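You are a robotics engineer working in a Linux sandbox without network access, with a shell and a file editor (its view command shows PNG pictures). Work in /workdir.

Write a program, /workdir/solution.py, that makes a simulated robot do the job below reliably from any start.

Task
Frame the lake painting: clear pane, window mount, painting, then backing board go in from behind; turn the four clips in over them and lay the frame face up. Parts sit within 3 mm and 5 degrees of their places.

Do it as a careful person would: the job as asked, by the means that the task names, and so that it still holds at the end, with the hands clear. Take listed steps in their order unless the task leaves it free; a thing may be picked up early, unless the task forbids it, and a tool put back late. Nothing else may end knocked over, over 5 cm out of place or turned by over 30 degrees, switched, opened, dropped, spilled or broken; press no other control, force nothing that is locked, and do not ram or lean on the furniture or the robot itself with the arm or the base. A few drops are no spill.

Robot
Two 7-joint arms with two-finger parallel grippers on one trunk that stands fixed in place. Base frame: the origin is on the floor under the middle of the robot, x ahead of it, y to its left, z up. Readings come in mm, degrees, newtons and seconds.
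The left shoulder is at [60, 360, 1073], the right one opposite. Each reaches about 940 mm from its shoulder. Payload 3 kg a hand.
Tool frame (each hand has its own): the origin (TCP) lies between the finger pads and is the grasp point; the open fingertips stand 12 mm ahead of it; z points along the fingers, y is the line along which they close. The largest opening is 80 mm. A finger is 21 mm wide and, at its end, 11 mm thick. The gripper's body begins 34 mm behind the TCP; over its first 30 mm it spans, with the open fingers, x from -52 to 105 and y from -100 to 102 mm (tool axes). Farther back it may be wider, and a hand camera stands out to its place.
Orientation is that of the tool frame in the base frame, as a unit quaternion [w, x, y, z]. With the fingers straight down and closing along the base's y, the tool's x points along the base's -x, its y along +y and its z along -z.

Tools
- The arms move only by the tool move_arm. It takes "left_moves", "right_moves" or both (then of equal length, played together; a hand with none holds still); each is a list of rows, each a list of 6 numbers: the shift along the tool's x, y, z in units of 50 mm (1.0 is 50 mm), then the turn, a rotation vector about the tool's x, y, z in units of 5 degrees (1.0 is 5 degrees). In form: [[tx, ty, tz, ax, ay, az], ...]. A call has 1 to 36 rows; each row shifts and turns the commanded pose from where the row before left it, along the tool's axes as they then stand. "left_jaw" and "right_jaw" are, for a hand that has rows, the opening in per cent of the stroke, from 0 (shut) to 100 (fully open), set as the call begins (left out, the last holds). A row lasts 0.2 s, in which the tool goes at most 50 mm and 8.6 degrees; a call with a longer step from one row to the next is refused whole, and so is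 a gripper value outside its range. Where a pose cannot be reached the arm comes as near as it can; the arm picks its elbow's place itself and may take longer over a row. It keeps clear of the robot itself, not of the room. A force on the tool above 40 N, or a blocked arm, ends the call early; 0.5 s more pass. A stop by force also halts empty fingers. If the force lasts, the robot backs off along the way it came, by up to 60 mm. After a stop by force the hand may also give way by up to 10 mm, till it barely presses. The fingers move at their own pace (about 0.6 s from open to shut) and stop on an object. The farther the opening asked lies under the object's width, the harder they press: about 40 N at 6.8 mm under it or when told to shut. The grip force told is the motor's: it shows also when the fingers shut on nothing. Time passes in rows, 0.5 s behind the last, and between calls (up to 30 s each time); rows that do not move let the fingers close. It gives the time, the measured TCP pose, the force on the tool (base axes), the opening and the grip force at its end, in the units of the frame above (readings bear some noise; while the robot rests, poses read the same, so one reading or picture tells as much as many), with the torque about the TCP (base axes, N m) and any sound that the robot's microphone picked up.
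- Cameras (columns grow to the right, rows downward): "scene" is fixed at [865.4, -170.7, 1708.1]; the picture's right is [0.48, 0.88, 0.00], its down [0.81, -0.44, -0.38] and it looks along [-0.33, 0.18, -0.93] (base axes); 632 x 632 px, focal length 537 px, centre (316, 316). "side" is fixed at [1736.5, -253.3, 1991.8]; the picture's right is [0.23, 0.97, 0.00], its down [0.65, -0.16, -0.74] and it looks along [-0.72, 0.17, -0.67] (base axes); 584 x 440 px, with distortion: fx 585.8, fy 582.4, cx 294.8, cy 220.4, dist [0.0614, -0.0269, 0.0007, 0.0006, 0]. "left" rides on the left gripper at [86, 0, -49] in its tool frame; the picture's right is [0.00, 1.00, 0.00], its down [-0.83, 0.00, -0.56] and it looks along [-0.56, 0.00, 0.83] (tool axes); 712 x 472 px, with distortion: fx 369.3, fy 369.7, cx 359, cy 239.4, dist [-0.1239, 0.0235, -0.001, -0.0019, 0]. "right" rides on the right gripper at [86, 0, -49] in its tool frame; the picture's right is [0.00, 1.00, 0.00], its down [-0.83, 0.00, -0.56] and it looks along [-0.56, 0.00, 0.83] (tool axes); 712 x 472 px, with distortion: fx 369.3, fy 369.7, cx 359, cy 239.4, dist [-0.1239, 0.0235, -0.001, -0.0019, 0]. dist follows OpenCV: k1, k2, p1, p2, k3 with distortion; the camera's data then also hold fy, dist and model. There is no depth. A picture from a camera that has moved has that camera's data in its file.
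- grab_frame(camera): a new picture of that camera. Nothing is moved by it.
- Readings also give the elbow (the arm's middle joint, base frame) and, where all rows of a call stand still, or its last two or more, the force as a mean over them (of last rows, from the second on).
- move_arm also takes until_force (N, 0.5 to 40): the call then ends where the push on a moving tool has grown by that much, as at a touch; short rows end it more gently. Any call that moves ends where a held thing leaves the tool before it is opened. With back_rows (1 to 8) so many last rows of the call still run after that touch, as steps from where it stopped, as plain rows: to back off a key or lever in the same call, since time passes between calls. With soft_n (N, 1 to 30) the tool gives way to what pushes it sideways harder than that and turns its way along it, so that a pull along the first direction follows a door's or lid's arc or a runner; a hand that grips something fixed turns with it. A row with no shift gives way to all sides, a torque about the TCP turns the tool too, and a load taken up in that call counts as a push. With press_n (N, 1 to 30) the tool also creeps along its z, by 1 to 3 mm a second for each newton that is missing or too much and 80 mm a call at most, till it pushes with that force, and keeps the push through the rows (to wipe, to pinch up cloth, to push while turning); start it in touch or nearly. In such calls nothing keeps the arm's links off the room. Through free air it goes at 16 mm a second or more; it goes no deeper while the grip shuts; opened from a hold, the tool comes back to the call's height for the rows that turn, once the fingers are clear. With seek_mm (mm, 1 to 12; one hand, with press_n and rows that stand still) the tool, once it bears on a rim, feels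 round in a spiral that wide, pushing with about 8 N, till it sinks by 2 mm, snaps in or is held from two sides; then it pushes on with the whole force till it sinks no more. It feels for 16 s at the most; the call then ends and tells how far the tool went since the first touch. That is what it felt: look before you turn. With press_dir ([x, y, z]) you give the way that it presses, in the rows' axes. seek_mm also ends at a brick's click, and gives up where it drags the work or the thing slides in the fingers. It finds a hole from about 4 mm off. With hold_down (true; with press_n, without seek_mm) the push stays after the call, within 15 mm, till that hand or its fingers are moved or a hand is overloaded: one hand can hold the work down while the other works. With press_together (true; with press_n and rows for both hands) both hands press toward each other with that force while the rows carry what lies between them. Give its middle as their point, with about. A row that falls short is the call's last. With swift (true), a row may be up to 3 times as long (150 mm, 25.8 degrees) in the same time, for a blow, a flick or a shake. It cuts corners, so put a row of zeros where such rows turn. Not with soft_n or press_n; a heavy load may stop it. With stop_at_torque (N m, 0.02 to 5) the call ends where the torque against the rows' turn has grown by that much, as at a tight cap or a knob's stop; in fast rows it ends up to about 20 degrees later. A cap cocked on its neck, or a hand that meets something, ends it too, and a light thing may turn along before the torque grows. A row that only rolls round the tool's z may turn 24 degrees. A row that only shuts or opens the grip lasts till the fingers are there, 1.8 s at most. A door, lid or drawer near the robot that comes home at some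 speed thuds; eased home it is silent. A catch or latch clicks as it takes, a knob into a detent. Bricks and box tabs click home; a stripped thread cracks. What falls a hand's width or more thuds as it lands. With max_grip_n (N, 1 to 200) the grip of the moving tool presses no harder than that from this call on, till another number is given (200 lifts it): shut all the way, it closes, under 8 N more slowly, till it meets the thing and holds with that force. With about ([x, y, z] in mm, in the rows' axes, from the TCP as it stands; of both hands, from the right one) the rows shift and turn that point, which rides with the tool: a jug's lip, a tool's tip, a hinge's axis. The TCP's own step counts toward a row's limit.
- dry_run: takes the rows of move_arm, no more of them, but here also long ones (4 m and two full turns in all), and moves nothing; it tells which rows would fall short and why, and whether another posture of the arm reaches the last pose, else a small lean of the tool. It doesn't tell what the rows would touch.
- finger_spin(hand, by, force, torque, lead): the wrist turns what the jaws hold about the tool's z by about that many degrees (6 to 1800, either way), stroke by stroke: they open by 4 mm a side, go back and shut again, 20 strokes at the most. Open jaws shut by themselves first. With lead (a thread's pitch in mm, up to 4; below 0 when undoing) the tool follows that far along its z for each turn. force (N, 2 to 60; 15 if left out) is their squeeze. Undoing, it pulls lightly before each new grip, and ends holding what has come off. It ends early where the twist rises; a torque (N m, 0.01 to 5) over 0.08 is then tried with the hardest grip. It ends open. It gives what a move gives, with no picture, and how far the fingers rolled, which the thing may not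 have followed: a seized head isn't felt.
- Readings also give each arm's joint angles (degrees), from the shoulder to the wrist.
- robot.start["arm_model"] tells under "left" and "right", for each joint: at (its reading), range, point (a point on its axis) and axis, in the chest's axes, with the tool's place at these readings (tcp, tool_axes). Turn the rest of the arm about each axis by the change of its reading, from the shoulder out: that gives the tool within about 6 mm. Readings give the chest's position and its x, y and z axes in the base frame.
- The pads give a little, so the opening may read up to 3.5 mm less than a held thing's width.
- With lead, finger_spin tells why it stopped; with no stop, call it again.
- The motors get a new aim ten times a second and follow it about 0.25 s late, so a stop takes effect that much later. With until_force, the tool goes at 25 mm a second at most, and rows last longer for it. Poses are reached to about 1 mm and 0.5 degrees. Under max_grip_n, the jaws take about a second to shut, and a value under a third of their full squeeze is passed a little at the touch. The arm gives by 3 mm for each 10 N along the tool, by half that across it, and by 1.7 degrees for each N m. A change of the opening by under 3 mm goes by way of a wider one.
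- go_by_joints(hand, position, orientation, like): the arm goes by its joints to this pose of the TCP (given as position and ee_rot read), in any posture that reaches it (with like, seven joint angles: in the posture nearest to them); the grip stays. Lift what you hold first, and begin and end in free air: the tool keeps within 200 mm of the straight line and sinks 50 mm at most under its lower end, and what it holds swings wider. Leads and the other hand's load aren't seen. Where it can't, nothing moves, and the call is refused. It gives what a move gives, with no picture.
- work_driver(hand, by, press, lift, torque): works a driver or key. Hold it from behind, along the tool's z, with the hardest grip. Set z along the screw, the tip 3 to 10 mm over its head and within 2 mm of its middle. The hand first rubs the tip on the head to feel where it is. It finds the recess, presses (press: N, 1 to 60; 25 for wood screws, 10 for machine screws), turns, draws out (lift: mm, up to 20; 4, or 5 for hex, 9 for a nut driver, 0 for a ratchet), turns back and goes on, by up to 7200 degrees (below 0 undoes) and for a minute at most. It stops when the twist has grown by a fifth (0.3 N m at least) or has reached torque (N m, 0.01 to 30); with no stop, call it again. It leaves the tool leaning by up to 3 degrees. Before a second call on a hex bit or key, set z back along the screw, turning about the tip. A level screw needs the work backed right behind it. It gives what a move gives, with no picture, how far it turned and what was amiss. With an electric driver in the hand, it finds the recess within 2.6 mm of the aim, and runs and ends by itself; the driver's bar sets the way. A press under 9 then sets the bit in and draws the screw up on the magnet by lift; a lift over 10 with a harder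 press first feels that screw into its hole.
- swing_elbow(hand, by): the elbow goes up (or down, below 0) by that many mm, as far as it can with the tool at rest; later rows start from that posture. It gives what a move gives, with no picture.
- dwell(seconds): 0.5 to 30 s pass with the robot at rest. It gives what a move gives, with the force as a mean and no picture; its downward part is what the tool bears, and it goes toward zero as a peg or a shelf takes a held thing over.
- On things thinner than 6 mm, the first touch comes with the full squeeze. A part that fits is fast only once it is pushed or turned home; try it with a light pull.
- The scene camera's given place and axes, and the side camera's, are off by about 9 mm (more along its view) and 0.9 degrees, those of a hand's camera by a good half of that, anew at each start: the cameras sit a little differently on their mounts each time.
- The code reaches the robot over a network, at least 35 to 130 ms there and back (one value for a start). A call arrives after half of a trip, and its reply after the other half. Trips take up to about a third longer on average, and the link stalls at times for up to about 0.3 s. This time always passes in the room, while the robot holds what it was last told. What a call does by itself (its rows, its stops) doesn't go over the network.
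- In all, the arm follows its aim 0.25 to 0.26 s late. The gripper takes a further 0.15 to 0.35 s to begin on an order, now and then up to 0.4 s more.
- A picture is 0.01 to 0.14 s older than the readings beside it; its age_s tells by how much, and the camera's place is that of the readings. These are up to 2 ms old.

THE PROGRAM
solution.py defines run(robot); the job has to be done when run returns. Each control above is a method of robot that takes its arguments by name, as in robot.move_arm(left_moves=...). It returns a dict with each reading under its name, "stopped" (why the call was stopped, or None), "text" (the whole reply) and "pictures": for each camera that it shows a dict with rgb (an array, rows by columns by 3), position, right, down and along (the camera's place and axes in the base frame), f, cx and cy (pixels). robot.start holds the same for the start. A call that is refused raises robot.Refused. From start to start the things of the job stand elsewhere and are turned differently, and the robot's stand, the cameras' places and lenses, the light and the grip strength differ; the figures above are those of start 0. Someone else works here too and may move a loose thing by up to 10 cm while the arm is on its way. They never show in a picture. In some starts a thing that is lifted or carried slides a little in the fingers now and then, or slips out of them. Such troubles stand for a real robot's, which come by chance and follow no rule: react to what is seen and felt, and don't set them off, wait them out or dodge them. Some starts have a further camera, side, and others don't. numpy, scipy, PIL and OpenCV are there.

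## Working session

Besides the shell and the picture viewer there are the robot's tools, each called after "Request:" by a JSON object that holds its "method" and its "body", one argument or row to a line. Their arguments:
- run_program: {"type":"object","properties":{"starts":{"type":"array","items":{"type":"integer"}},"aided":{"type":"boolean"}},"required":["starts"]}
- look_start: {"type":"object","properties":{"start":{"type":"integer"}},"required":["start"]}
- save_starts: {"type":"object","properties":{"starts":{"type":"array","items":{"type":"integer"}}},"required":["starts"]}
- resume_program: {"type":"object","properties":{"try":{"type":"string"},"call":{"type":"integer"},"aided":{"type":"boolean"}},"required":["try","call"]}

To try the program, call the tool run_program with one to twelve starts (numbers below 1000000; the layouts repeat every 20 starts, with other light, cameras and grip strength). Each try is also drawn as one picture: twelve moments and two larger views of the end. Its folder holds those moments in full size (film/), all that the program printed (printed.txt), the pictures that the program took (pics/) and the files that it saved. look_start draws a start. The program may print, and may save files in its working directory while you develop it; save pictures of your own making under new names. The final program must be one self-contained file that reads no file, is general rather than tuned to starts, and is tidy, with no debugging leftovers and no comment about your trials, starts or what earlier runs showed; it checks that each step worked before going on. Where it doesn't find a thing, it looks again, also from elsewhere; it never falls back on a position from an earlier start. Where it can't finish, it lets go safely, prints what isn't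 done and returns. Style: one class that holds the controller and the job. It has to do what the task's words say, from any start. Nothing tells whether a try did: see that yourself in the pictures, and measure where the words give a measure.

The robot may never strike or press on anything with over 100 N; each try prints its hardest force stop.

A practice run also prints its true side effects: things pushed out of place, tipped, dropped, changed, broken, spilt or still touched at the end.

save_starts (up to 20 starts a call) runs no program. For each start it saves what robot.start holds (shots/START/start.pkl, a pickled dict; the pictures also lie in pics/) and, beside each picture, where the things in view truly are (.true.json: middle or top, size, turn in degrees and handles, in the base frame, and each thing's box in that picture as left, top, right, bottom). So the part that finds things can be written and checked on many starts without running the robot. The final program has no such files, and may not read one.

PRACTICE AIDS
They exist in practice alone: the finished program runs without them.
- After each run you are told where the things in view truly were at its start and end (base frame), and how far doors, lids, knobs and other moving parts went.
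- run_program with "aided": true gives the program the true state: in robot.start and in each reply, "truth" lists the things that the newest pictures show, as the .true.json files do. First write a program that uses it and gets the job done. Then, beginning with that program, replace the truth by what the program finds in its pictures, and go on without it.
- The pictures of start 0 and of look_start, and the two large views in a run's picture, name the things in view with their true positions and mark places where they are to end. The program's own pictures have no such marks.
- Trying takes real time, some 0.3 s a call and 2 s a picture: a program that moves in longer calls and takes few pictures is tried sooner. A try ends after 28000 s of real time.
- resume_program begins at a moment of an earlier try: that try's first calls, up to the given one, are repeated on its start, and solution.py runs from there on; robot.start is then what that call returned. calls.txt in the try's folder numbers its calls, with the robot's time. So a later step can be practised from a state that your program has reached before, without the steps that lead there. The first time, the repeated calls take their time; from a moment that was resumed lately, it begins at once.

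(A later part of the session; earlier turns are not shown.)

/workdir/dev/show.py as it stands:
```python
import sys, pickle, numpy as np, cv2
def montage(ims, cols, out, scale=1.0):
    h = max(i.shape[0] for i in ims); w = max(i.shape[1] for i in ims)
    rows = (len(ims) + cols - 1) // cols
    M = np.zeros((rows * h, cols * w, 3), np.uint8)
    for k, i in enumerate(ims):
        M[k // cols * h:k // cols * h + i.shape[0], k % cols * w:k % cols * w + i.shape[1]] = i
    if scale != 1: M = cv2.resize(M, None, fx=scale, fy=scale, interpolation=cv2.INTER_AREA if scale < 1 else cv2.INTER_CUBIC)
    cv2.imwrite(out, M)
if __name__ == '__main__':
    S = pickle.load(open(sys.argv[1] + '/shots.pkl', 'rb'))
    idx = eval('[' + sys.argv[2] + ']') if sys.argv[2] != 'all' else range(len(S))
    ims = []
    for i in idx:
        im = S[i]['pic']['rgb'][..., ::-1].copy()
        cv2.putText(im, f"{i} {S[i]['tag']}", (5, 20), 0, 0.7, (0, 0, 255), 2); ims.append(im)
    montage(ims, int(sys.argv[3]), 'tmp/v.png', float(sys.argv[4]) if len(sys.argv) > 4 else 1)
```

```bash
cd /workdir && cat src/e_sheets.py src/f_clips.py
```

```text
    # ---- Laying the sheets in ----

    def floor(self):
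        """The height above the table on which the next sheet comes to lie."""
        return REBATE_FLOOR + sum(SHEETS[name] for name in self.seated)

    def leaning(self, y, z, slope=SLOPE):
        """The pose of a sheet that leans towards the robot, face down, with its foot at a place over the frame."""
        return self.frame @ shift(0, y, z) @ turn("x", 180 - slope) @ shift(y=SHEET[1])

    def pinch(self, offset, tilt, flip, inset=0.0, aside=0.0):
        """The tool's pose from the middle of an edge that it grips; y points out of the thing and z across it."""
        return shift(offset, -inset, -aside) @ turn("z", tilt) @ turn("x", 90) @ turn("z", flip)

    def cradle(self, hinge, length, angle, pitch, pinch):
        """The tool's pose at the near edge of a thing that stands at an angle on its far edge."""
        return hinge @ turn("x", -angle) @ shift(y=-length) @ turn("x", 180 + angle - pitch) @ pinch

    def ramp(self, offset, tilt, flip):
        """The way on which the lower finger lets a leaning sheet down, and then slips out from under it."""
        hinge = self.frame @ shift(0, REBATE[1], self.floor())
        last = np.degrees(np.arcsin((FRAME_HEIGHT + 12.5 - self.floor()) / (2 * SHEET[1])))
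        way = [self.cradle(hinge, 2 * SHEET[1], SLOPE - 2 + k * (last + 2 - SLOPE), SLOPE,
                           self.pinch(offset, tilt * (1 - k), flip, 4 - 12 * k, 12)) for k in np.linspace(0, 1, 7)]
        return way + [shift(*self.frame[:3, :3] @ step) @ way[-1] for step in ((0, -9, 2), (0, -20, 60))]

    def carries(self, name):
        """Ways for a sheet from its slot to above the frame that keep clear of the others, the lowest first."""
        lifted = shift(z=78) @ self.standing(name, 0)
        hover = self.leaning(*HOVER)
        outline = np.array([(x, y, 0) for x in np.linspace(-1, 1, 19) for y in np.linspace(-1, 1, 7)]) * [*SHEET, 0]
        for forward, height in ((0, 0), (25, 0), (50, 0), (80, 0), (0, 80)):
            out = shift(z=height) @ lifted @ shift(z=forward)
            across = place(inverse(self.frame), out[:3, 3])[1]
            for y in (25, min(25, across), min(25, across) - 40):
                way = [lifted, out, self.leaning(y, 80 + height, 70), hover]
                points = np.array([place(pose, outline) for pose in filled([way], 10, 5)[0]])
                if self.room(points, 0, self.obstacles(name)).min() > 7:
                    yield way
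                    break

    def approach(self, name):
        """Brings a hand over a standing sheet, turned so that it can do all the rest. Gives hand, grip and carry."""
        upright = self.standing(name, 0)
        grips = [(offset, tilt, flip) for offset in (-34, 34) for flip in (0, 180) for tilt in (0, -13, 13, -26, 26)]
        costs = [abs(tilt) + 12 * (offset * (90 - flip) > 0) for offset, tilt, flip in grips]
        for carry in self.carries(name):
            ways = []
            for grip in grips:
                hold = shift(y=SHEET[1]) @ self.pinch(*grip, BITE)
                sheets = [shift(z=66) @ upright, upright, *carry, self.leaning(REBATE[1], self.floor())]
                ways.append([sheet @ hold for sheet in sheets] + self.ramp(*grip)[3::3])
            fitting = [i for i, way in enumerate(ways)
                       if self.room(place(way[1], HAND_BALLS[:, :3]), HAND_BALLS[:, 3], [(upright, (*SHEET, 2))]) > 4]
            choice = self.try_reach([ways[i] for i in fitting], [costs[i] for i in fitting], but=name)
            if choice:
                return choice[0], grips[fitting[choice[1]]], carry
        raise RuntimeError(f"no hand can take the {name} to the frame")

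    def still_stands(self, view, side):
        """Whether a block's edges show where they are expected."""
        for name in self.slots:
            if name != "clear pane":
                self.hide(view, place(self.standing(name) @ shift(z=-2), box(*SHEET + 2, 4)))
        top = self.blocks[side] @ shift(z=BLOCK_HEIGHT)
        axis, _, _, _, weight = self.trace(view, top, BLOCK, 3.5, BLOCK_HEIGHT).T
        self.note("stands", axis, weight, show=(view, top, BLOCK, np.zeros((0, 3))))  # DEV
        return len(axis) > 0 and all(np.mean(weight[axis == k] > 0) >= 0.5 for k in set(axis))

    def pick(self, name):
        """Grips a standing sheet by its top edge, once its block is seen to stand where it stood."""
        side = self.slots[name][0]
        for _ in range(5):
            hand, grip, carry = self.approach(name)
            self.open(hand, 50)
            if not self.still_stands(self.snap(hand), side):
                self.lift(hand, 60)
                self.find_block(side)
                continue
            gripping = self.standing(name, 0) @ shift(y=SHEET[1]) @ self.pinch(*grip, BITE)
            self.go(hand, shift(z=BITE + 25) @ gripping, jaw=32)
            if not self.feel(hand, gripping, 4, 5):
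                self.home_in(hand, gripping, within=(0.8, 0.8, 0.8))
                self.grip(hand, 0)
                self.note("picked", name, hand, grip, self.gap(hand), self.readings[hand + "_grasp_force"])  # DEV
                if self.holds(hand, most=4.5):
                    return hand, grip, carry, inverse(self.standing(name, 0)) @ gripping
                self.grip(hand, 32)
            self.lift(hand, 100)
            self.find_block(side)
        raise RuntimeError(f"the {name} cannot be gripped")

    def watch(self, hand, hold, reach):
        """Measures the frame and the held sheet in one picture of the other hand. Gives the true hold, or None."""
        view = self.snap(OTHER[hand])
        sheet = self.tool(hand) @ inverse(hold)
        background = dict(view, free=view["free"].copy())
        self.hide(background, place(sheet, box(*SHEET + 6, 0)))
        found = self.sight_frame(background, self.frame)
        rough, score = self.search(view, sheet, SHEET, reach, np.arange(-reach, reach + 0.1), 1)
        seen, edges, share = self.fit(view, rough, SHEET, (3, 2))
        self.note("sheet", (inverse(sheet) @ seen)[:2, 3], yaw(inverse(sheet) @ seen), score, len(edges), share, show=(view, seen, SHEET, edges))  # DEV
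        if found:
            self.frame = found[0]
        return inverse(seen) @ self.tool(hand) if found and share > 0.5 else None

    def observe(self, hand):
        """Brings a hand's camera to where it sees the frame and the back of the sheet that leans over it."""
        side = -1 if hand == "left" else 1
        eyes = [(0, 80, 270), (0, 130, 260), (60 * side, 80, 270), (0, 80, 340), (60 * side, 60, 340),
                (130 * side, 70, 290), (130 * side, 30, 380), (200 * side, 30, 330)]
        self.reach(*self.viewpoints(self.frame @ shift(0, 15, 40), eyes), [hand])
        self.open(hand)

    def lower_in(self, hand, hold, name):
        """Stands the held sheet's foot in the rebate, against the far wall. Tells whether that went smoothly."""
        slope, half = np.radians(SLOPE), SHEETS[name] / 2
        y, z = REBATE[1] - half * np.sin(slope), self.floor() + half * np.cos(slope) + 1
        foot = place(inverse(hold), (0, -SHEET[1], 0))
        above, down = (self.leaning(y - 10, height) @ hold for height in (FRAME_HEIGHT + 3, z))
        self.home_in(hand, above, foot, (0.4, 1.5, 1.0))
        if self.feel(hand, down, 2.5, 2) and self.tool(hand)[2, 3] > down[2, 3] + 1.8:
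            return False
        self.home_in(hand, down, foot, (0.7, 2.0, 0.7))
        self.move(hand, self.leaning(y + 0.6, z) @ hold, step=3)
        self.home_in(hand, self.leaning(y + 0.6, z) @ hold, foot, (1.0, 0.6, 1.0))
        return self.holds(hand)

    def set_foot(self, hand, hold, name):
        """Aims the held sheet by the other hand's pictures and stands it in the rebate. Tells whether it is still held."""
        self.observe(OTHER[hand])
        for _ in range(5):
            seen = self.watch(hand, hold, 30)
            if seen is not None:
                hold = seen
                if not self.carry(hand, self.leaning(REBATE[1] - 11, FRAME_HEIGHT + 7) @ hold, step=10):
                    return False
                seen = self.watch(hand, hold, 8)
                if seen is not None and self.lower_in(hand, seen, name):
                    return True
            if not self.carry(hand, self.leaning(*HOVER + self.random.uniform(-8, 8, 2)) @ hold, step=10):
                return False
        raise RuntimeError(f"the {name} does not go into the rebate")

    def let_down(self, hand, grip):
        ramp = self.ramp(*grip)
        self.grip(hand, 8)
        self.move(hand, ramp[0], jaw=24)
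        self.move(hand, *ramp[1:-2], step=6)
        self.move(hand, ramp[-2], step=1.5)
        self.move(hand, ramp[-1])

    def nudge(self, hand, x, y, top):
        """Draws the top sheet along by the fingertips."""
        hand, (start, end) = self.fingertips([(0, -50, top), (x, y - 50, top)], hand)
        self.feel(hand, start, 3.5, 2.5)
        touching = self.tool(hand)
        self.move(hand, end @ inverse(start) @ touching, step=1.5, press_n=4, press_dir=(-touching[2, :3]).tolist())
        self.lift(hand, 60)

    def seat(self, hand, name):
        """Feels whether a sheet lies flat in the rebate, and draws it off the rim if it does not."""
        top, depth = self.floor() + SHEETS[name], FRAME_HEIGHT - self.floor()
        self.retire(OTHER[hand])
        for attempt in range(8):
            left, right = (self.probe((x, -42, top), hand) for x in (-68, 68))
            if max(abs(left), abs(right)) < 1.2:
                return True
            believed = self.frame
            self.find_frame(hand)
            if attempt and max(left, right) < 1.2:
                break
            if apart(believed, self.frame)[0] < 6 and max(left, right) >= 1.2:
                sideways = 6 * np.sign(left - right) * (abs(left - right) > 0.3 * depth)
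                onwards = 8 if min(left, right) > 0.45 * depth else 0 if sideways else -5
                self.note("nudge", sideways, onwards)  # DEV
                self.nudge(hand, sideways, onwards, top)
                self.find_frame(hand)
        return False

    def insert(self, name):
        """Takes a sheet from its slot and lays it into the frame. One that drops back into the slot is taken anew."""
        for _ in range(4):
            hand, grip, carry, hold = self.pick(name)
            if self.carry(hand, carry[0] @ hold, step=12):
                self.note("lifted", self.gap(hand))  # DEV
                break
            self.open(hand, 50)
            self.note("slipped", show=(self.snap(hand), self.standing(name), SHEET, np.zeros((0, 3))))  # DEV
            self.find_block(self.slots[name][0])
        if (self.carry(hand, *(sheet @ hold for sheet in carry[1:]), step=25, angle=5)
                and self.set_foot(hand, hold, name)):
            self.let_down(hand, grip)
        else:
            self.note("slipped late"); self.snap(hand); self.snap(OTHER[hand])  # DEV
            self.open(hand, 24)
            self.lift(hand, 60)
        del self.slots[name]
        if not self.seat(hand, name):
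            raise RuntimeError(f"the {name} does not lie in the rebate")
        self.seated.append(name)
    # ---- The clips ----

    def clip(self, name, angle=0.0):
        """A clip's pose on its pivot, x along its tongue, when that is an angle short of pointing inwards."""
        x, y = CLIPS[name]
        return self.frame @ shift(*PIVOTS * (x, y), FRAME_HEIGHT) @ turn("z", np.degrees(np.arctan2(-y, -x)) - angle)

    def clip_angle(self, view, name):
        """How far a clip still has to turn, by where its brass tongue shows; None if it does not show."""
        angles = np.arange(-180, 180, 1.0)
        spots = [(x, y, 1) for y in (-2.5, -1, 1, 2.5, -7, -5.5, 5.5, 7) for x in np.arange(10, 15.1)]
        colours, seen = self.sample(view, np.array([place(self.clip(name, angle), spots) for angle in angles]))
        brass = (colours @ (-1, 2, -1)) / (colours.sum(-1) + 20) + (colours[..., 1] + 5) / (colours[..., 0] + 5)
        contrast = gaussian_filter1d(brass[:, :24].mean(1) - brass[:, 24:].mean(1), 4, mode="wrap") * seen.all(1)
        self.note("clip", name, angles[contrast.argmax()], float(contrast.max()), seen.mean())  # DEV
        return angles[contrast.argmax()] if contrast.max() > 0.06 and seen.mean() > 0.95 else None

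    def read_clips(self, hand):
        """Measures the frame's pose and the angles of its clips."""
        angles, rolls = {}, []
        for _ in range(4):
            view = self.find_frame(hand, shunned=rolls)
            rolls.append(view["roll"])
            for name in CLIPS:
                if angles.get(name) is None:
                    angles[name] = self.clip_angle(view, name)
            if None not in angles.values():
                return angles
        raise RuntimeError("not all the clips can be seen")

    def lead_clip(self, poses):
        """Grips a clip by its fin and leads it through some poses. Gives the hand, or None if none can."""
        grips = list(itertools.product((0, 180), (0, -12, 12, -24, 24), (0, -5, 5)))
        ways = []
        for flip, tilt, lean in grips:
            stance = fingers_down(flip) @ turn("yx", (tilt, lean))
            tip = place(stance, box(10.5, TIP_THICKNESS + 8, TIP))[:, 2].min()
            way = [pose @ shift(z=3.2 - tip) @ stance for pose in poses]
            ways.append([shift(z=45) @ way[0], *way, shift(z=45) @ way[-1]])
        choice = self.try_reach(ways, [1.5 * abs(tilt) + 5 * abs(lean) for _, tilt, lean in grips])
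        if choice is None:
            return None
        hand, way = choice[0], ways[choice[1]]
        self.go(hand, shift(z=12) @ way[1], jaw=17)
        if not self.feel(hand, way[1], 4, 3):
            self.home_in(hand, way[1], within=(0.5, 0.5, 0.6))
            self.grip(hand, 0, max_grip_n=14)
            self.note("fin", hand, grips[choice[1]], self.gap(hand))  # DEV
            if self.holds(hand, 1.5, 6):
                self.move(hand, *way[2:-1], step=10, angle=6)
            self.grip(hand, 13, max_grip_n=200)
        self.lift(hand, 45)
        return hand

    def turn_clips(self):
        """Turns the clips in one by one, until all four are seen to point inwards."""
        hand = "left"
        for _ in range(10):
            angles = {name: angle for name, angle in self.read_clips(hand).items() if abs(angle) > 7}
            if not angles:
                self.clips_turned = True
                return
            for name, angle in angles.items():
                used = self.lead_clip([self.clip(name, angle * k) for k in np.linspace(1, 0, 5)])
                if used:
                    break
            else:
                used = self.pull_to_edge(hand)
            hand = used
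        raise RuntimeError("the clips do not all turn in")
```

```bash
cd /workdir && cat src/g_flip.py src/h_run.py dev/rec.py tmp/t7.py dev/sumry.py dev/shows.py dev/off.py
```

```text
    # ---- Turning the frame over ----

    def find_edge(self, hand):
        """Finds the table's near edge as the line where its grey gives way to the wooden floor."""
        rolls = []
        for _ in range(3):
            spot = self.frame @ shift(y=-80)
            view = self.aim(hand, spot, [np.add(eye, (0, 50, 0)) for eye in self.overhead(hand, spot, 380)], rolls)
            rolls.append(view["roll"])
            self.hide(view, place(self.frame, box(*FRAME + 3, FRAME_HEIGHT)))
            for block in self.blocks.values():
                self.hide(view, place(block, box(*BLOCK + 3, BLOCK_HEIGHT)))
            best = (0.0, None)
            for angle in np.arange(-30, 30.1, 0.5):
                area = self.frame @ turn("z", angle) @ shift(y=-150)
                colours, seen = self.flatten(view, area, (180, 150), 1.5)
                wood = cv2.blur(self.woodiness(colours, seen), (5, 1))
                steps = np.clip(wood[:-4] - wood[4:], 0, 0.25) * (seen[:-4] & seen[4:] & (wood[4:] < 0.15))
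                scores = gaussian_filter1d(steps.mean(1), 1.5) / 0.25
                if scores.max() > best[0]:
                    best = (scores.max(), area @ shift(y=1.5 * (scores.argmax() + 2) - 150))
            self.note("edge", best[0], (inverse(self.frame) @ best[1])[1, 3], yaw(best[1]), show=(view, best[1], (180, 0), np.zeros((0, 3))))  # DEV
            if best[0] > 0.2:
                self.edge = best[1]
                return
        raise RuntimeError("the table's edge cannot be seen")

    def overhang(self):
        """How far the middle of the frame's near side stands out over the table's edge."""
        return -place(inverse(self.edge) @ self.frame, (0, -FRAME[1], 0))[1]

    def pull_to_edge(self, hand):
        """Draws the frame by its near clip till it stands out over the table's edge. Gives the hand that did it."""
        if self.edge is None:
            self.find_edge(hand)
        fin = self.clip("near", self.read_clips(hand)["near"])
        pull = shift(*self.frame[:3, 1] * (self.overhang() - OVERHANG))
        hand = self.lead_clip([fin, pull @ fin])
        if hand is None:
            raise RuntimeError("no hand can draw the frame to the table's edge")
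        self.frame = pull @ self.frame
        return hand

    def flip_way(self, offset, flip, pitch, spin, depth):
        """The legs of the way that scoops the frame up, spins it while it hangs and lets it down face up.

        Beside them, the frame's pose when it lies again, under its middle.
        """
        length, half = 2 * FRAME[1], FRAME_HEIGHT / 2
        hinge = self.frame @ shift(y=FRAME[1])
        scoop = [self.cradle(hinge, length, 0, pitch, self.pinch(offset, 0, flip, inset, 19)) for inset in (-45, DEEP)]
        scoop += [self.cradle(hinge, length, pitch * k, pitch, self.pinch(offset, 0, flip, DEEP, 25 + (half - 25) * k))
                  for k in np.linspace(0, 1, 6)]
        grip = self.pinch(offset, 0, flip, DEEP, half)
        rear = [self.cradle(hinge, length, angle, angle, grip) for angle in np.linspace(pitch, 62, 6)]

        lying = self.frame @ shift(y=self.overhang() + 24)
        lying = lying @ turn("z", yaw(inverse(lying) @ self.edge))
        axis = lying @ shift(y=depth - 24 - FRAME[1])
        hang = [axis @ turn("z", spin * k) @ self.cradle(shift(0, -half, 35), length, 90, 90, grip)
                for k in np.linspace(0, 1, 13)]

        toe, slope = PIVOTS[1] + 8, np.radians(pitch)
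        lowest = (TIP + DEEP) * np.sin(slope) + TIP_THICKNESS * np.cos(slope) + 2.5 - FIN_HEIGHT
        land = []
        for angle in np.r_[np.linspace(58, pitch, 6), np.linspace(pitch, np.degrees(lowest / length), 7)[1:]]:
            skew = np.radians(max(0, pitch - angle))
            across = FRAME_HEIGHT / np.cos(skew) + (TIP + DEEP) * np.tan(skew)
            hinge = lying @ shift(y=toe) @ turn("x", -angle) @ shift(z=FIN_HEIGHT) @ turn("x", angle)
            land.append(self.cradle(hinge, toe + FRAME[1], angle, max(angle, pitch),
                                    self.pinch(-offset, 0, 180 - flip, DEEP, across / 2)))
        leave = [shift(*lying[:3, :3] @ step) @ land[-1] for step in ((0, 1, 3), (0, -22, 3), (0, -50, 50))]
        return scoop, rear, [shift(z=30) @ rear[-1], *hang, shift(z=25) @ land[0]], land, leave, lying

    def flip(self):
        """Turns the frame over once."""
        options = list(itertools.product((-20, 20), (0, 180), (22, 30, 40), (-180, 180), (140, 80)))
        plans = [self.flip_way(*option) for option in options]
        ways = [[*scoop[:2], scoop[-1], rear[-1], *swing[1::3], land[0], land[5], land[-1], leave[-1]]
                for scoop, rear, swing, land, leave, _ in plans]
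        hand, index = self.reach(ways, [pitch - depth / 6 for _, _, pitch, _, depth in options], but="frame")
        scoop, rear, swing, land, leave, lying = plans[index]
        self.note("flip", hand, options[index], self.overhang())  # DEV
        self.grip(hand, 50)
        self.home_in(hand, scoop[0], within=(1, 1, 1))
        top = self.frame @ shift(z=FRAME_HEIGHT); view = self.snap(hand); f, e, s = self.fit(view, top, FRAME, (4, 2.5), FRAME_HEIGHT); self.note("check", apart(f, top), s, show=(view, f, FRAME, e))  # DEV
        if self.feel(hand, scoop[1], 4, 5):
            self.move(hand, scoop[0])
            return hand
        self.home_in(hand, scoop[1], within=(1, 0.8, 1))
        self.go(hand, *scoop[2:], step=8)
        self.grip(hand, 0)
        self.note("frame gripped", self.gap(hand), self.readings[hand + "_grasp_force"], self.readings[hand + "_contact_force"])  # DEV
        if not self.holds(hand, FRAME_HEIGHT - 4, FRAME_HEIGHT + 2):
            self.grip(hand, 50)
            self.move(hand, *scoop[::-1], step=8)
            return hand
        self.go(hand, *rear, step=12, angle=4)
        self.go(hand, *swing, step=20, angle=6)
        self.note("swung", self.gap(hand), self.force(hand), self.readings[hand + "_torque"])  # DEV
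        self.feel(hand, land[0], 2, 2)
        early = self.tool(hand)[2, 3] - land[0][2, 3]
        self.note("landed", early)  # DEV
        self.go(hand, *(shift(z=early * (1 - k / 6)) @ pose for k, pose in enumerate(land[:6])), step=12, angle=4)
        self.note("down", self.gap(hand), self.force(hand), self.readings[hand + "_torque"])  # DEV
        self.move(hand, *land[6:], step=8, max_grip_n=14)
        self.note("low", self.gap(hand), self.force(hand), self.readings[hand + "_grasp_force"])  # DEV
        self.move(hand, leave[0], jaw=self.gap(hand) + 7, max_grip_n=200)
        self.move(hand, leave[1], step=2.5)
        self.move(hand, leave[2])
        self.frame = lying
        return hand

    def shows_painting(self, view):
        """Whether the painting's blue sky shows in the frame's window."""
        around, seen = self.flatten(view, self.frame, (FRAME[0] + 40, FRAME[1] + 40), 4)
        window, inside = self.flatten(view, self.frame @ shift(z=FRAME_HEIGHT), (60, 38), 2)
        window = window[inside] / self.grey(around[seen])
        self.note("blue", np.mean(window[:, 2] > 1.08 * window[:, 0]), np.mean(window[:, 0] > 1.8 * window[:, 2]))  # DEV
        return np.mean(window[:, 2] > 1.08 * window[:, 0]) > 0.08

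    def turn_over(self):
        """Lays the frame face up, and looks whether it does lie so."""
        hand = "left"
        if self.edge is None:
            self.find_edge(hand)
        for _ in range(8):
            if self.shows_painting(self.find_frame(hand)):
                self.face_up = True
                return
            hand = self.flip() if abs(self.overhang() - OVERHANG) < 5 else self.pull_to_edge(hand)
        raise RuntimeError("the frame does not come to lie face up")


    # ---- The job ----

    def left_to_do(self):
        steps = [f"the {name} is not in the frame" for name in SHEETS if name not in self.seated]
        steps += ["the clips are not all turned in"] * (not self.clips_turned)
        return steps + ["the frame does not lie face up"] * (not self.face_up)

    def let_go(self, hand):
        """Sets down whatever the hand holds, opens it and takes it up."""
        if self.gap(hand) < FRAME_HEIGHT + 8 and self.readings[hand + "_grasp_force"] > 5 and self.gap(hand) > 0.35:
            self.feel(hand, shift(z=self.table + 35 - self.tool(hand)[2, 3]) @ self.tool(hand), 3, 5)
            self.grip(hand, self.gap(hand) + 20)
            self.move(hand, self.tool(hand) @ shift(z=-40), step=8)
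        self.lift(hand, max(0, self.table + 220 - self.tool(hand)[2, 3]))

    def run(self):
        try:
            self.take_bearings()
            for name in SHEETS:
                self.insert(name)
            self.turn_clips()
            self.turn_over()
            for hand in HANDS:
                self.retire(hand)
        except (RuntimeError, self.robot.Refused) as trouble:
            print(f"Stopped: {trouble}.")
            self.note(_traceback.format_exc())  # DEV
            for hand in HANDS:
                self.let_go(hand)
        print("Not done: " + "; ".join(self.left_to_do()) + "." if self.left_to_do() else "The painting is framed.")


def run(robot):
    Framer(robot).run()


# ---------------- development recorder (not part of the final program) ----------------
import pickle as _pickle, time as _time, traceback as _traceback
np.set_printoptions(precision=2, suppress=True, linewidth=200)
_LOG, _NOTES, _SHOWS = [], [], []


def _note(self, *a, show=None):
    line = f"[{len(_LOG)} t={self.readings.get('clock', 0):.0f}] " + " ".join(f"{x:.2f}" if isinstance(x, float) else str(x) for x in a)
    if show is not None:
        line += f" #{len(_SHOWS)}"
        view, pose, half, edges = show
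        k = 1.5
        im = view['rgb'][..., ::-1] * (0.6 + 0.4 * view['free'][..., None])
        im = cv2.resize(im.astype(np.uint8), None, fx=k, fy=k, interpolation=cv2.INTER_CUBIC)
        c = np.array([(-1, -1), (1, -1), (1, 1), (-1, 1)]) * half
        for P, col, r in ((place(pose, np.c_[c, np.zeros(4)]), (0, 0, 255), 40), (np.asarray(edges)[:, :3], (0, 255, 0), 20)):
            if len(P):
                px, ok = self.project(view, P)
                for p in px[ok]:
                    cv2.circle(im, tuple(np.round(((p + .5) * k - .5) * 16).astype(int).tolist()), r, col, -1, cv2.LINE_AA, 4)
        cv2.putText(im, f"#{len(_SHOWS)} call {len(_LOG)} {a[0]}", (5, 25), 0, 0.9, (0, 255, 255), 2)
        _SHOWS.append(cv2.imencode('.jpg', im, [1, 90])[1])
    _NOTES.append(line)


Framer.note = _note


class _Rec:
    def __init__(s, robot):
        s.r, s.start, s.Refused = robot, robot.start, robot.Refused

    def __getattr__(s, name):
        f = getattr(s.r, name)

        def g(**kw):
            try:
                o = f(**kw)
            except s.r.Refused as e:
                _LOG.append((name, kw, str(e)))
                _NOTES.append(f"[{len(_LOG)}] REFUSED {name} {str(e)[:200]}")
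                raise
            _LOG.append((name, kw, o))
            if o.get('stopped'):
                _NOTES.append(f"[{len(_LOG)}]    stop {name}: {str(o['stopped'])[:110]}")
            return o
        return g


_run = run


def run(robot):
    try:
        _run(_Rec(robot))
    except Exception:
        _NOTES.append(_traceback.format_exc())
        print(_NOTES[-1][-600:])
    finally:
        _pickle.dump(dict(start=dict(robot.start), log=_LOG), open('rec.pkl', 'wb'))
        _pickle.dump(_SHOWS, open('shows.pkl', 'wb'))
        open('notes.txt', 'w').write("\n".join(_NOTES) + "\n")
exec(open('dev/off.py').read())
import re
def setup(n):
    F,V=views(n); N=open(rdir(n)+'/notes.txt').read()
    for h in HANDS:
        l=[x for x in N.splitlines() if 'adjust '+h in x][-1]
        v=[float(x) for x in re.findall(r'-?\d+\.?\d*(?:e-?\d+)?',l.split(h)[1])]
        F.mounts[h]=shift(*v[:3])@turn('xyz',v[3:6]); F.frame=shift(*v[11:14])@turn('z',v[14])
    return F,{v['call']:v for v in V}
if __name__=='__main__':
  F,V=setup('18.25')
  for c in (50,53,61,64,81):
    g=(shift(710,-190,760)@turn('z',-47) if c<60 else shift(352,187,760)@turn('z',-79)); F.sight_block(V[c],g)
  for n,cs in (('18.26',(92,95)),('18.30',(95,98)),('18.34',(91,94)),('17.36',(93,96))):
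    F,V=setup(n); hold=shift(y=SHEET[1])@F.pinch(34,0,180,4.5); print(n,F.frame[:3,3])
    for c in cs:
        F.readings=V[c]['readings']; F.snap=lambda h:V[c]; t=time.time(); hold=F.watch('left',hold,30 if c==cs[0] else 8); print(time.time()-t)
import sys,glob,re
for d in sorted(glob.glob('runs/%s_*'%sys.argv[1])):
    L=open(d+'/notes.txt').read().splitlines(); out=[]
    for l in L:
        t=l.split('] ',1)[-1].strip()
        if t.startswith('picked'): out.append('|'+t.split()[1][:4]+' '+t.split()[-2])
        elif t.startswith('lifted'): out.append('>'+t.split()[1])
        elif t.startswith('sheet'):
            v=[float(x) for x in re.findall(r'-?\d+\.?\d*',t)[:6]]
            if max(map(abs,v[:2]))>1.8 or abs(v[2])>0.8 or v[5]<0.7: out.append('S'+str(v))
        elif t.startswith('probe'):
            v=float(t.split()[2])
            if abs(v)>0.7: out.append('P%.1f'%v)
        elif t.startswith(('landed','low ','flip ')): out.append(' '.join(t.split()[:2]) if t[0]=='l' else t)
        elif t.startswith(('slipped','RuntimeError','REFUSED','dry')): out.append(t[:60])
    print(d[5:],' '.join(out))
import sys, pickle, glob, cv2
sys.path.insert(0, 'dev')
from show import montage
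# shows.py cols scale run:idx,idx run:idx ...
ims = []
for a in sys.argv[3:]:
    r, idx = a.split(':'); d = glob.glob('runs/%03d_start%s' % (int(r.split('.')[0]), (r.split('.') + ['*'])[1]))[0]; S = pickle.load(open(d + '/shows.pkl', 'rb'))
    for i in (range(len(S)) if idx == 'all' else eval('[' + idx + ']')):
        im = cv2.imdecode(S[i], 1); cv2.putText(im, d[5:], (5, 55), 0, 0.9, (0, 255, 255), 2)
        ims.append(cv2.resize(im, (int(im.shape[1] * 708 / im.shape[0]), 708)))
montage(ims, int(sys.argv[1]), 'tmp/v.png', float(sys.argv[2]))
import sys, pickle, types, numpy as np, cv2, glob, json, os, time
sys.path.insert(0, 'dev')
from show import montage
np.set_printoptions(precision=2, suppress=True, linewidth=170)
src = ''.join(open(f).read() for f in sorted(glob.glob('src/[a-z]_*.py')))
exec(compile(src, 'built', 'exec'))
def framer(start):
    return Framer(types.SimpleNamespace(start=start))
def draw(F, view, im, pose, half, col=(0, 255, 0)):
    c = np.array([(-1, -1), (1, -1), (1, 1), (-1, 1), (-1, -1)]) * half
    P = np.vstack([np.linspace(c[i], c[i + 1], 12) for i in range(4)])
    px, ok = F.project(view, place(pose, np.c_[P, np.zeros(len(P))]))
    k = im.shape[1] / view['rgb'].shape[1]
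    for p in px[ok]: cv2.circle(im, tuple(np.round(((p + .5) * k - .5) * 16).astype(int).tolist()), 16, col, -1, cv2.LINE_AA, 4)
def canvas(view, k=1):
    im = view['rgb'][..., ::-1] * (0.6 + 0.4 * view['free'][..., None])
    return cv2.resize(im.astype(np.uint8), None, fx=k, fy=k, interpolation=cv2.INTER_CUBIC)

Framer.note = lambda self, *a, show=None: print(*a) if VERBOSE else None
VERBOSE = True
def rdir(n): return glob.glob('runs/%03d_start%s' % (int(str(n).split('.')[0]), (str(n).split('.') + ['*'])[1]))[0]
def rec(n): return pickle.load(open(rdir(n) + '/rec.pkl', 'rb'))

def views(n):
    R = rec(n); F = framer(R['start']); V = []
    for k, (name, kw, o) in enumerate(R['log']):
        if isinstance(o, str): continue
        if name == 'grab_frame':
            v = F.view(kw['camera'], o['pictures'][kw['camera']]); v.update(call=k + 1, truth=o.get('truth'), readings=dict(F.readings)); V.append(v)
        elif name != 'dry_run': F.readings.update(o)
    return F, V
def why(F, hand, way, but=None):
    W = filled([way], 30, 20)[0]; q, sp = F.solve(hand, np.array([W[0]] * 7), F.seeds(hand))
    for i in range(7):
        if sp[i] < 0: continue
        p = q[i:i + 1]; out = f'{hand} {p[0].round().astype(int)} '
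        for k, w in enumerate(W):
            p2, s = F.solve(hand, w[None], p, 8); c = F.clearance(hand, p2, k > 0, but)
            if s[0] < 3 or c[0] < 3 or abs(p2 - p).max() > 70:
                m, r = F.balls(hand, p2); d = [F.room(m[:, j:j + 1], r[j:j + 1], F.obstacles(but))[0] for j in range(len(r) - 2)]
                out += f'dies {k}/{len(W)} spare {s[0]:.0f} clear {c[0]:.0f} ball {np.argmin(d)} {min(d):.0f} q {p2[0].round().astype(int)}'; break
            p = p2
        print(out)
```

```bash
cd /workdir && python3 tmp/t7.py 2>&1 | tail -32; grep -n "frame\|sheet" runs/017_start36/notes.txt | sed -n 14,30p; grep -n "sheet" runs/018_start30/notes.txt | head -4
```

```text
block right [ 710.07 -190.91  782.  ] -46.67 0.72 30 1.0
block left [328.24 182.21 782.  ] -79.34 0.33 30 1.0
block left [328.77 182.51 782.  ] -79.24 0.29 30 1.0
block left [328.53 182.54 782.  ] -79.27 0.44 30 1.0
18.26 [567.54 -25.92 759.91]
frame right [567.23 -25.83 777.91] -40.81 33 1.0
sheet [-0.74 -0.59] 0.4274996769366895 0.7522901892662048 25 0.8928571428571429
0.4494590759277344
frame right [567.2  -25.84 777.91] -40.8 31 1.0
sheet [ 0.22 -0.75] 0.0770620834433815 0.6861582919955254 22 1.0
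0.17191696166992188
18.30 [681.43  -7.75 759.8 ]
frame right [681.69  -7.61 777.8 ] -46.68 31 1.0
sheet [24.64  0.81] -2.0218119694983328 0.6008889377117157 16 0.5714285714285714
0.4319930076599121
frame right [681.5   -7.36 777.8 ] -46.66 23 0.96
sheet [-0.5  -2.79] 2.487248240664942 0.5631829872727394 17 0.6538461538461539
0.16984128952026367
18.34 [590.7   44.52 760.  ]
frame right [590.36  44.35 778.  ] -40.1 32 1.0
sheet [ 1.32 -1.44] 0.5340724057539769 0.7356431484222412 21 0.7241379310344828
0.432053804397583
frame right [590.24  44.37 778.  ] -40.09 32 1.0
sheet [ 0.38 -1.07] -0.23605107289499977 0.6742440313100815 21 0.84
0.16793155670166016
17.36 [518.01  58.12 760.11]
frame right [514.24  58.15 778.11] -88.59 20 0.87
sheet [0.09 0.72] 0.13527031300843492 0.8585443794727325 35 0.9459459459459459
0.4224586486816406
frame right [514.09  58.02 778.11] -88.51 21 0.95
sheet [-0.17 -0.09] -0.04956868599174521 0.862049326300621 35 0.8974358974358975
0.16839218139648438
60:[96 t=141] frame right [514.03  58.04 778.1 ] -88.52 21 0.95 #20
61:[96 t=141] sheet [-0.23 -0.08] -0.06 0.86 35 0.90 #21
59:[95 t=137] sheet [ 0.4  -2.12] 0.40 0.63 26 0.96 #19
61:[98 t=140] sheet [-2.13  1.22] 0.25 0.60 22 0.88 #21
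76:[140 t=207] sheet [-1.19  0.98] -0.53 0.89 36 1.00 #24
78:[143 t=210] sheet [-0.16 -0.06] -0.03 0.83 34 1.00 #26
```

```bash
cd /workdir && sed -n 1,64p runs/017_start36/notes.txt | cut -c1-200; python3 dev/shows.py 2 0.75 17.36:18,19 18.30:19,21
```

```text
[0 t=0] reach 8 [('left', 0, 3), ('left', 1, 4), ('left', 0, 4), ('left', 7, 5), ('left', 1, 5)]
[1 t=2] reach 8 [('right', 0, 5), ('right', 7, 6), ('right', 0, 6), ('right', 1, 6), ('right', 6, 6)]
[4 t=5] frame scene [535.03  65.22 778.  ] -88.07 37 0.69 #0
[4 t=5] reach 48 [('left', 8, 7), ('left', 1, 8), ('left', 7, 8), ('left', 1, 9), ('left', 8, 9)]
[8 t=11] frame left [516.85  54.39 778.  ] -88.29 54 1.00 #1
[8 t=11] reach 48 [('left', 5, 7), ('left', 4, 7), ('left', 3, 7), ('left', 5, 7), ('left', 4, 8)]
[12 t=16] frame left [512.3   58.36 778.  ] -88.37 50 1.00 #2
[12 t=16] reach 48 [('left', 1, 7), ('left', 2, 8), ('left', 0, 8), ('left', 1, 9), ('left', 11, 9)]
[16 t=22] frame left [521.32  60.97 778.  ] -88.10 44 1.00 #3
[16 t=22] reach 48 [('left', 3, 35), ('left', 3, 39), ('left', 11, 44), ('left', 15, 45), ('left', 11, 45)]
[20 t=28] frame left [513.98  62.18 778.  ] -88.48 47 1.00 #4
[20 t=28] reach 48 [('left', 11, 28), ('left', 11, 28), ('left', 10, 29), ('left', 10, 31), ('left', 10, 33)]
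[25 t=35] frame left [521.5   56.55 778.  ] -88.19 44 1.00 #5
[25 t=35] adjust left [ 2.07  5.46  3.38  0.26 -0.08  0.1  -2.16 -4.15 -0.68 -0.21  0.12] [517.28  58.57 759.32] -88.40 [0.12 0.28]
[25 t=35] adjust left [ 2.12  5.39  3.37  0.25 -0.08  0.09  0.01  0.03  0.04  0.    0.12] [517.31  58.57 759.35] -88.40 [0.14 0.24]
[25 t=35] reach 8 [('left', 6, 9), ('left', 5, 9), ('left', 7, 10), ('left', 0, 10), ('left', 7, 10)]
[27 t=39] reach 48 [('right', 4, 8), ('right', 0, 10), ('right', 4, 10), ('right', 0, 10), ('right', 0, 10)]
[31 t=45] frame right [514.71  60.88 777.35] -88.15 54 1.00 #6
[31 t=45] reach 48 [('right', 0, 12), ('right', 11, 12), ('right', 11, 12), ('right', 1, 13), ('right', 1, 14)]
[37 t=55] frame right [520.73  58.09 777.35] -88.08 53 0.98 #7
[37 t=55] reach 48 [('right', 9, 6), ('right', 8, 6), ('right', 8, 8), ('right', 9, 8), ('right', 7, 8)]
[41 t=60] frame right [520.34  54.34 777.35] -88.21 53 0.98 #8
[41 t=60] reach 48 [('right', 6, 19), ('right', 6, 20), ('right', 7, 20), ('right', 6, 23), ('right', 7, 23)]
[44 t=64] frame right [515.44  57.89 777.35] -88.10 52 0.98 #9
[44 t=64] reach 48 [('right', 14, 50), ('right', 14, 51), ('right', 14, 52), ('right', 15, 59), ('right', 26, 60)]
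[48 t=69] frame right [518.19  62.57 777.35] -88.22 44 1.00 #10
[48 t=69] adjust right [ 2.36  2.23 -2.39 -0.25 -0.17  0.21  4.46 -0.36  1.15 -0.16 -0.1 ] [517.97  58.11 760.5 ] -88.38 [0.11 0.25]
[48 t=69] adjust right [ 2.37  2.24 -2.37 -0.25 -0.17  0.21  0.    0.01  0.01  0.01 -0.09] [517.98  58.1  760.51] -88.38 [0.16 0.22]
[48 t=69] reach 48 [('right', 3, 7), ('right', 3, 7), ('right', 4, 8), ('right', 3, 9), ('right', 4, 10)]
[51 t=73] block right [ 586.43 -215.44  782.51] -115.11 0.48 8 0.27 #11
[51 t=73] reach 48 [('right', 4, 2), ('right', 3, 4), ('right', 5, 4), ('right', 5, 7), ('right', 6, 7)]
[54 t=76] block right [ 582.15 -213.73  782.51] -110.37 0.43 30 1.00 #12
[54 t=76] reach 48 [('right', 7, 6), ('right', 6, 6), ('right', 8, 7), ('right', 6, 7), ('right', 8, 7)]
[57 t=80] front right #13
[57 t=80] likeness right -1 [1.69 1.54 1.25] [1.14 0.81 0.46] 1.00 0.00 0.00
[57 t=80] likeness right 1 [1.05 0.76 0.45] [1.   0.72 0.43] 0.00 0.00 1.00
[57 t=80] reach 8 [('right', 0, 6), ('right', 7, 6), ('right', 6, 7), ('right', 0, 7), ('right', 1, 7)]
[58 t=83] reach 48 [('left', 2, 4), ('left', 3, 5), ('left', 2, 6), ('left', 1, 7), ('left', 1, 7)]
[61 t=86] block left [541.36 299.68 782.51] -69.97 0.49 28 0.93 #14
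[61 t=86] reach 48 [('left', 1, 2), ('left', 2, 3), ('left', 1, 4), ('left', 2, 4), ('left', 3, 5)]
[64 t=89] block left [541.65 299.48 782.51] -69.94 0.56 28 0.93 #15
[64 t=89] reach 48 [('left', 4, 7), ('left', 4, 8), ('left', 4, 8), ('left', 4, 9), ('left', 3, 9)]
[68 t=95] front left #16
[68 t=95] likeness left -1 [0.99 1.   0.75] [0.74 0.72 0.59] 0.42 0.00 0.00
[68 t=95] likeness left 1 [1.56 1.45 1.3 ] [0.88 1.07 1.18] 0.98 0.70 0.00
[68 t=95] slots {'clear pane': ('left', -1), 'window mount': ('right', -1), 'painting': ('left', 1), 'backing board': ('right', 1)}
[68 t=95] reach 8 [('left', 0, 6), ('left', 1, 7), ('left', 0, 7), ('left', 7, 7), ('left', 2, 7)]
[69 t=98] reach 72 [('left', 54, 8), ('left', 60, 8), ('left', 6, 8), ('left', 0, 8), ('left', 66, 9)]
[74]    stop move_arm: stopped in row 14 (left hand): the force on the tool changed by as much as was asked; the commanded pose now l
[74 t=108] probe left 0 -0.41 [-0.2, -0.8, -0.2]
[76 t=110] adjust left [ 2.01  5.57  3.48  0.29 -0.07  0.09  0.   -0.05 -0.01  0.   -0.14] [517.25  58.56 760.09] -88.39 [0.14 0.35]
[76 t=110] adjust right [ 2.37  2.1  -2.39 -0.27 -0.18  0.21 -0.02  0.03  0.01 -0.02  0.03] [518.01  58.12 760.11] -88.39 [0.11 0.31]
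[76 t=110] reach 8 [('left', 0, 7), ('left', 7, 8), ('left', 6, 8), ('left', 7, 8), ('left', 0, 8)]
[78 t=115] reach 16 [('left', 13, 11), ('left', 13, 12), ('left', 14, 25), ('left', 14, 26), ('left', 14, 27)]
[83 t=121] stands (np.float64(0.05087515966974148), np.float64(0.10956236790885346)) 11 1.00 #17
[87 t=127] picked clear pane left (34, 0, 180) 1.10 42.90
[89 t=132] reach 96 [('right', 16, 21), ('right', 16, 22), ('right', 4, 23), ('right', 16, 24), ('right', 4, 25)]
[93 t=138] frame right [514.18  58.13 778.1 ] -88.59 20 0.87 #18
[93 t=138] sheet [0.06 0.69] 0.13 0.86 36 0.97 #19
[96 t=141] frame right [514.03  58.04 778.1 ] -88.52 21 0.95 #20
[96 t=141] sheet [-0.23 -0.08] -0.06 0.86 35 0.90 #21
[105 t=156] reach 8 [('right', 0, 13), ('right', 7, 14), ('right', 1, 15), ('right', 0, 15), ('right', 7, 15)]
[107 t=160] reach 72 [('left', 66, 9), ('left', 66, 10), ('left', 66, 11), ('left', 12, 11), ('left', 48, 11)]
[112]    stop move_arm: stopped in row 15 (left hand): the force on the tool changed by as much as was asked; the commanded pose now l
```

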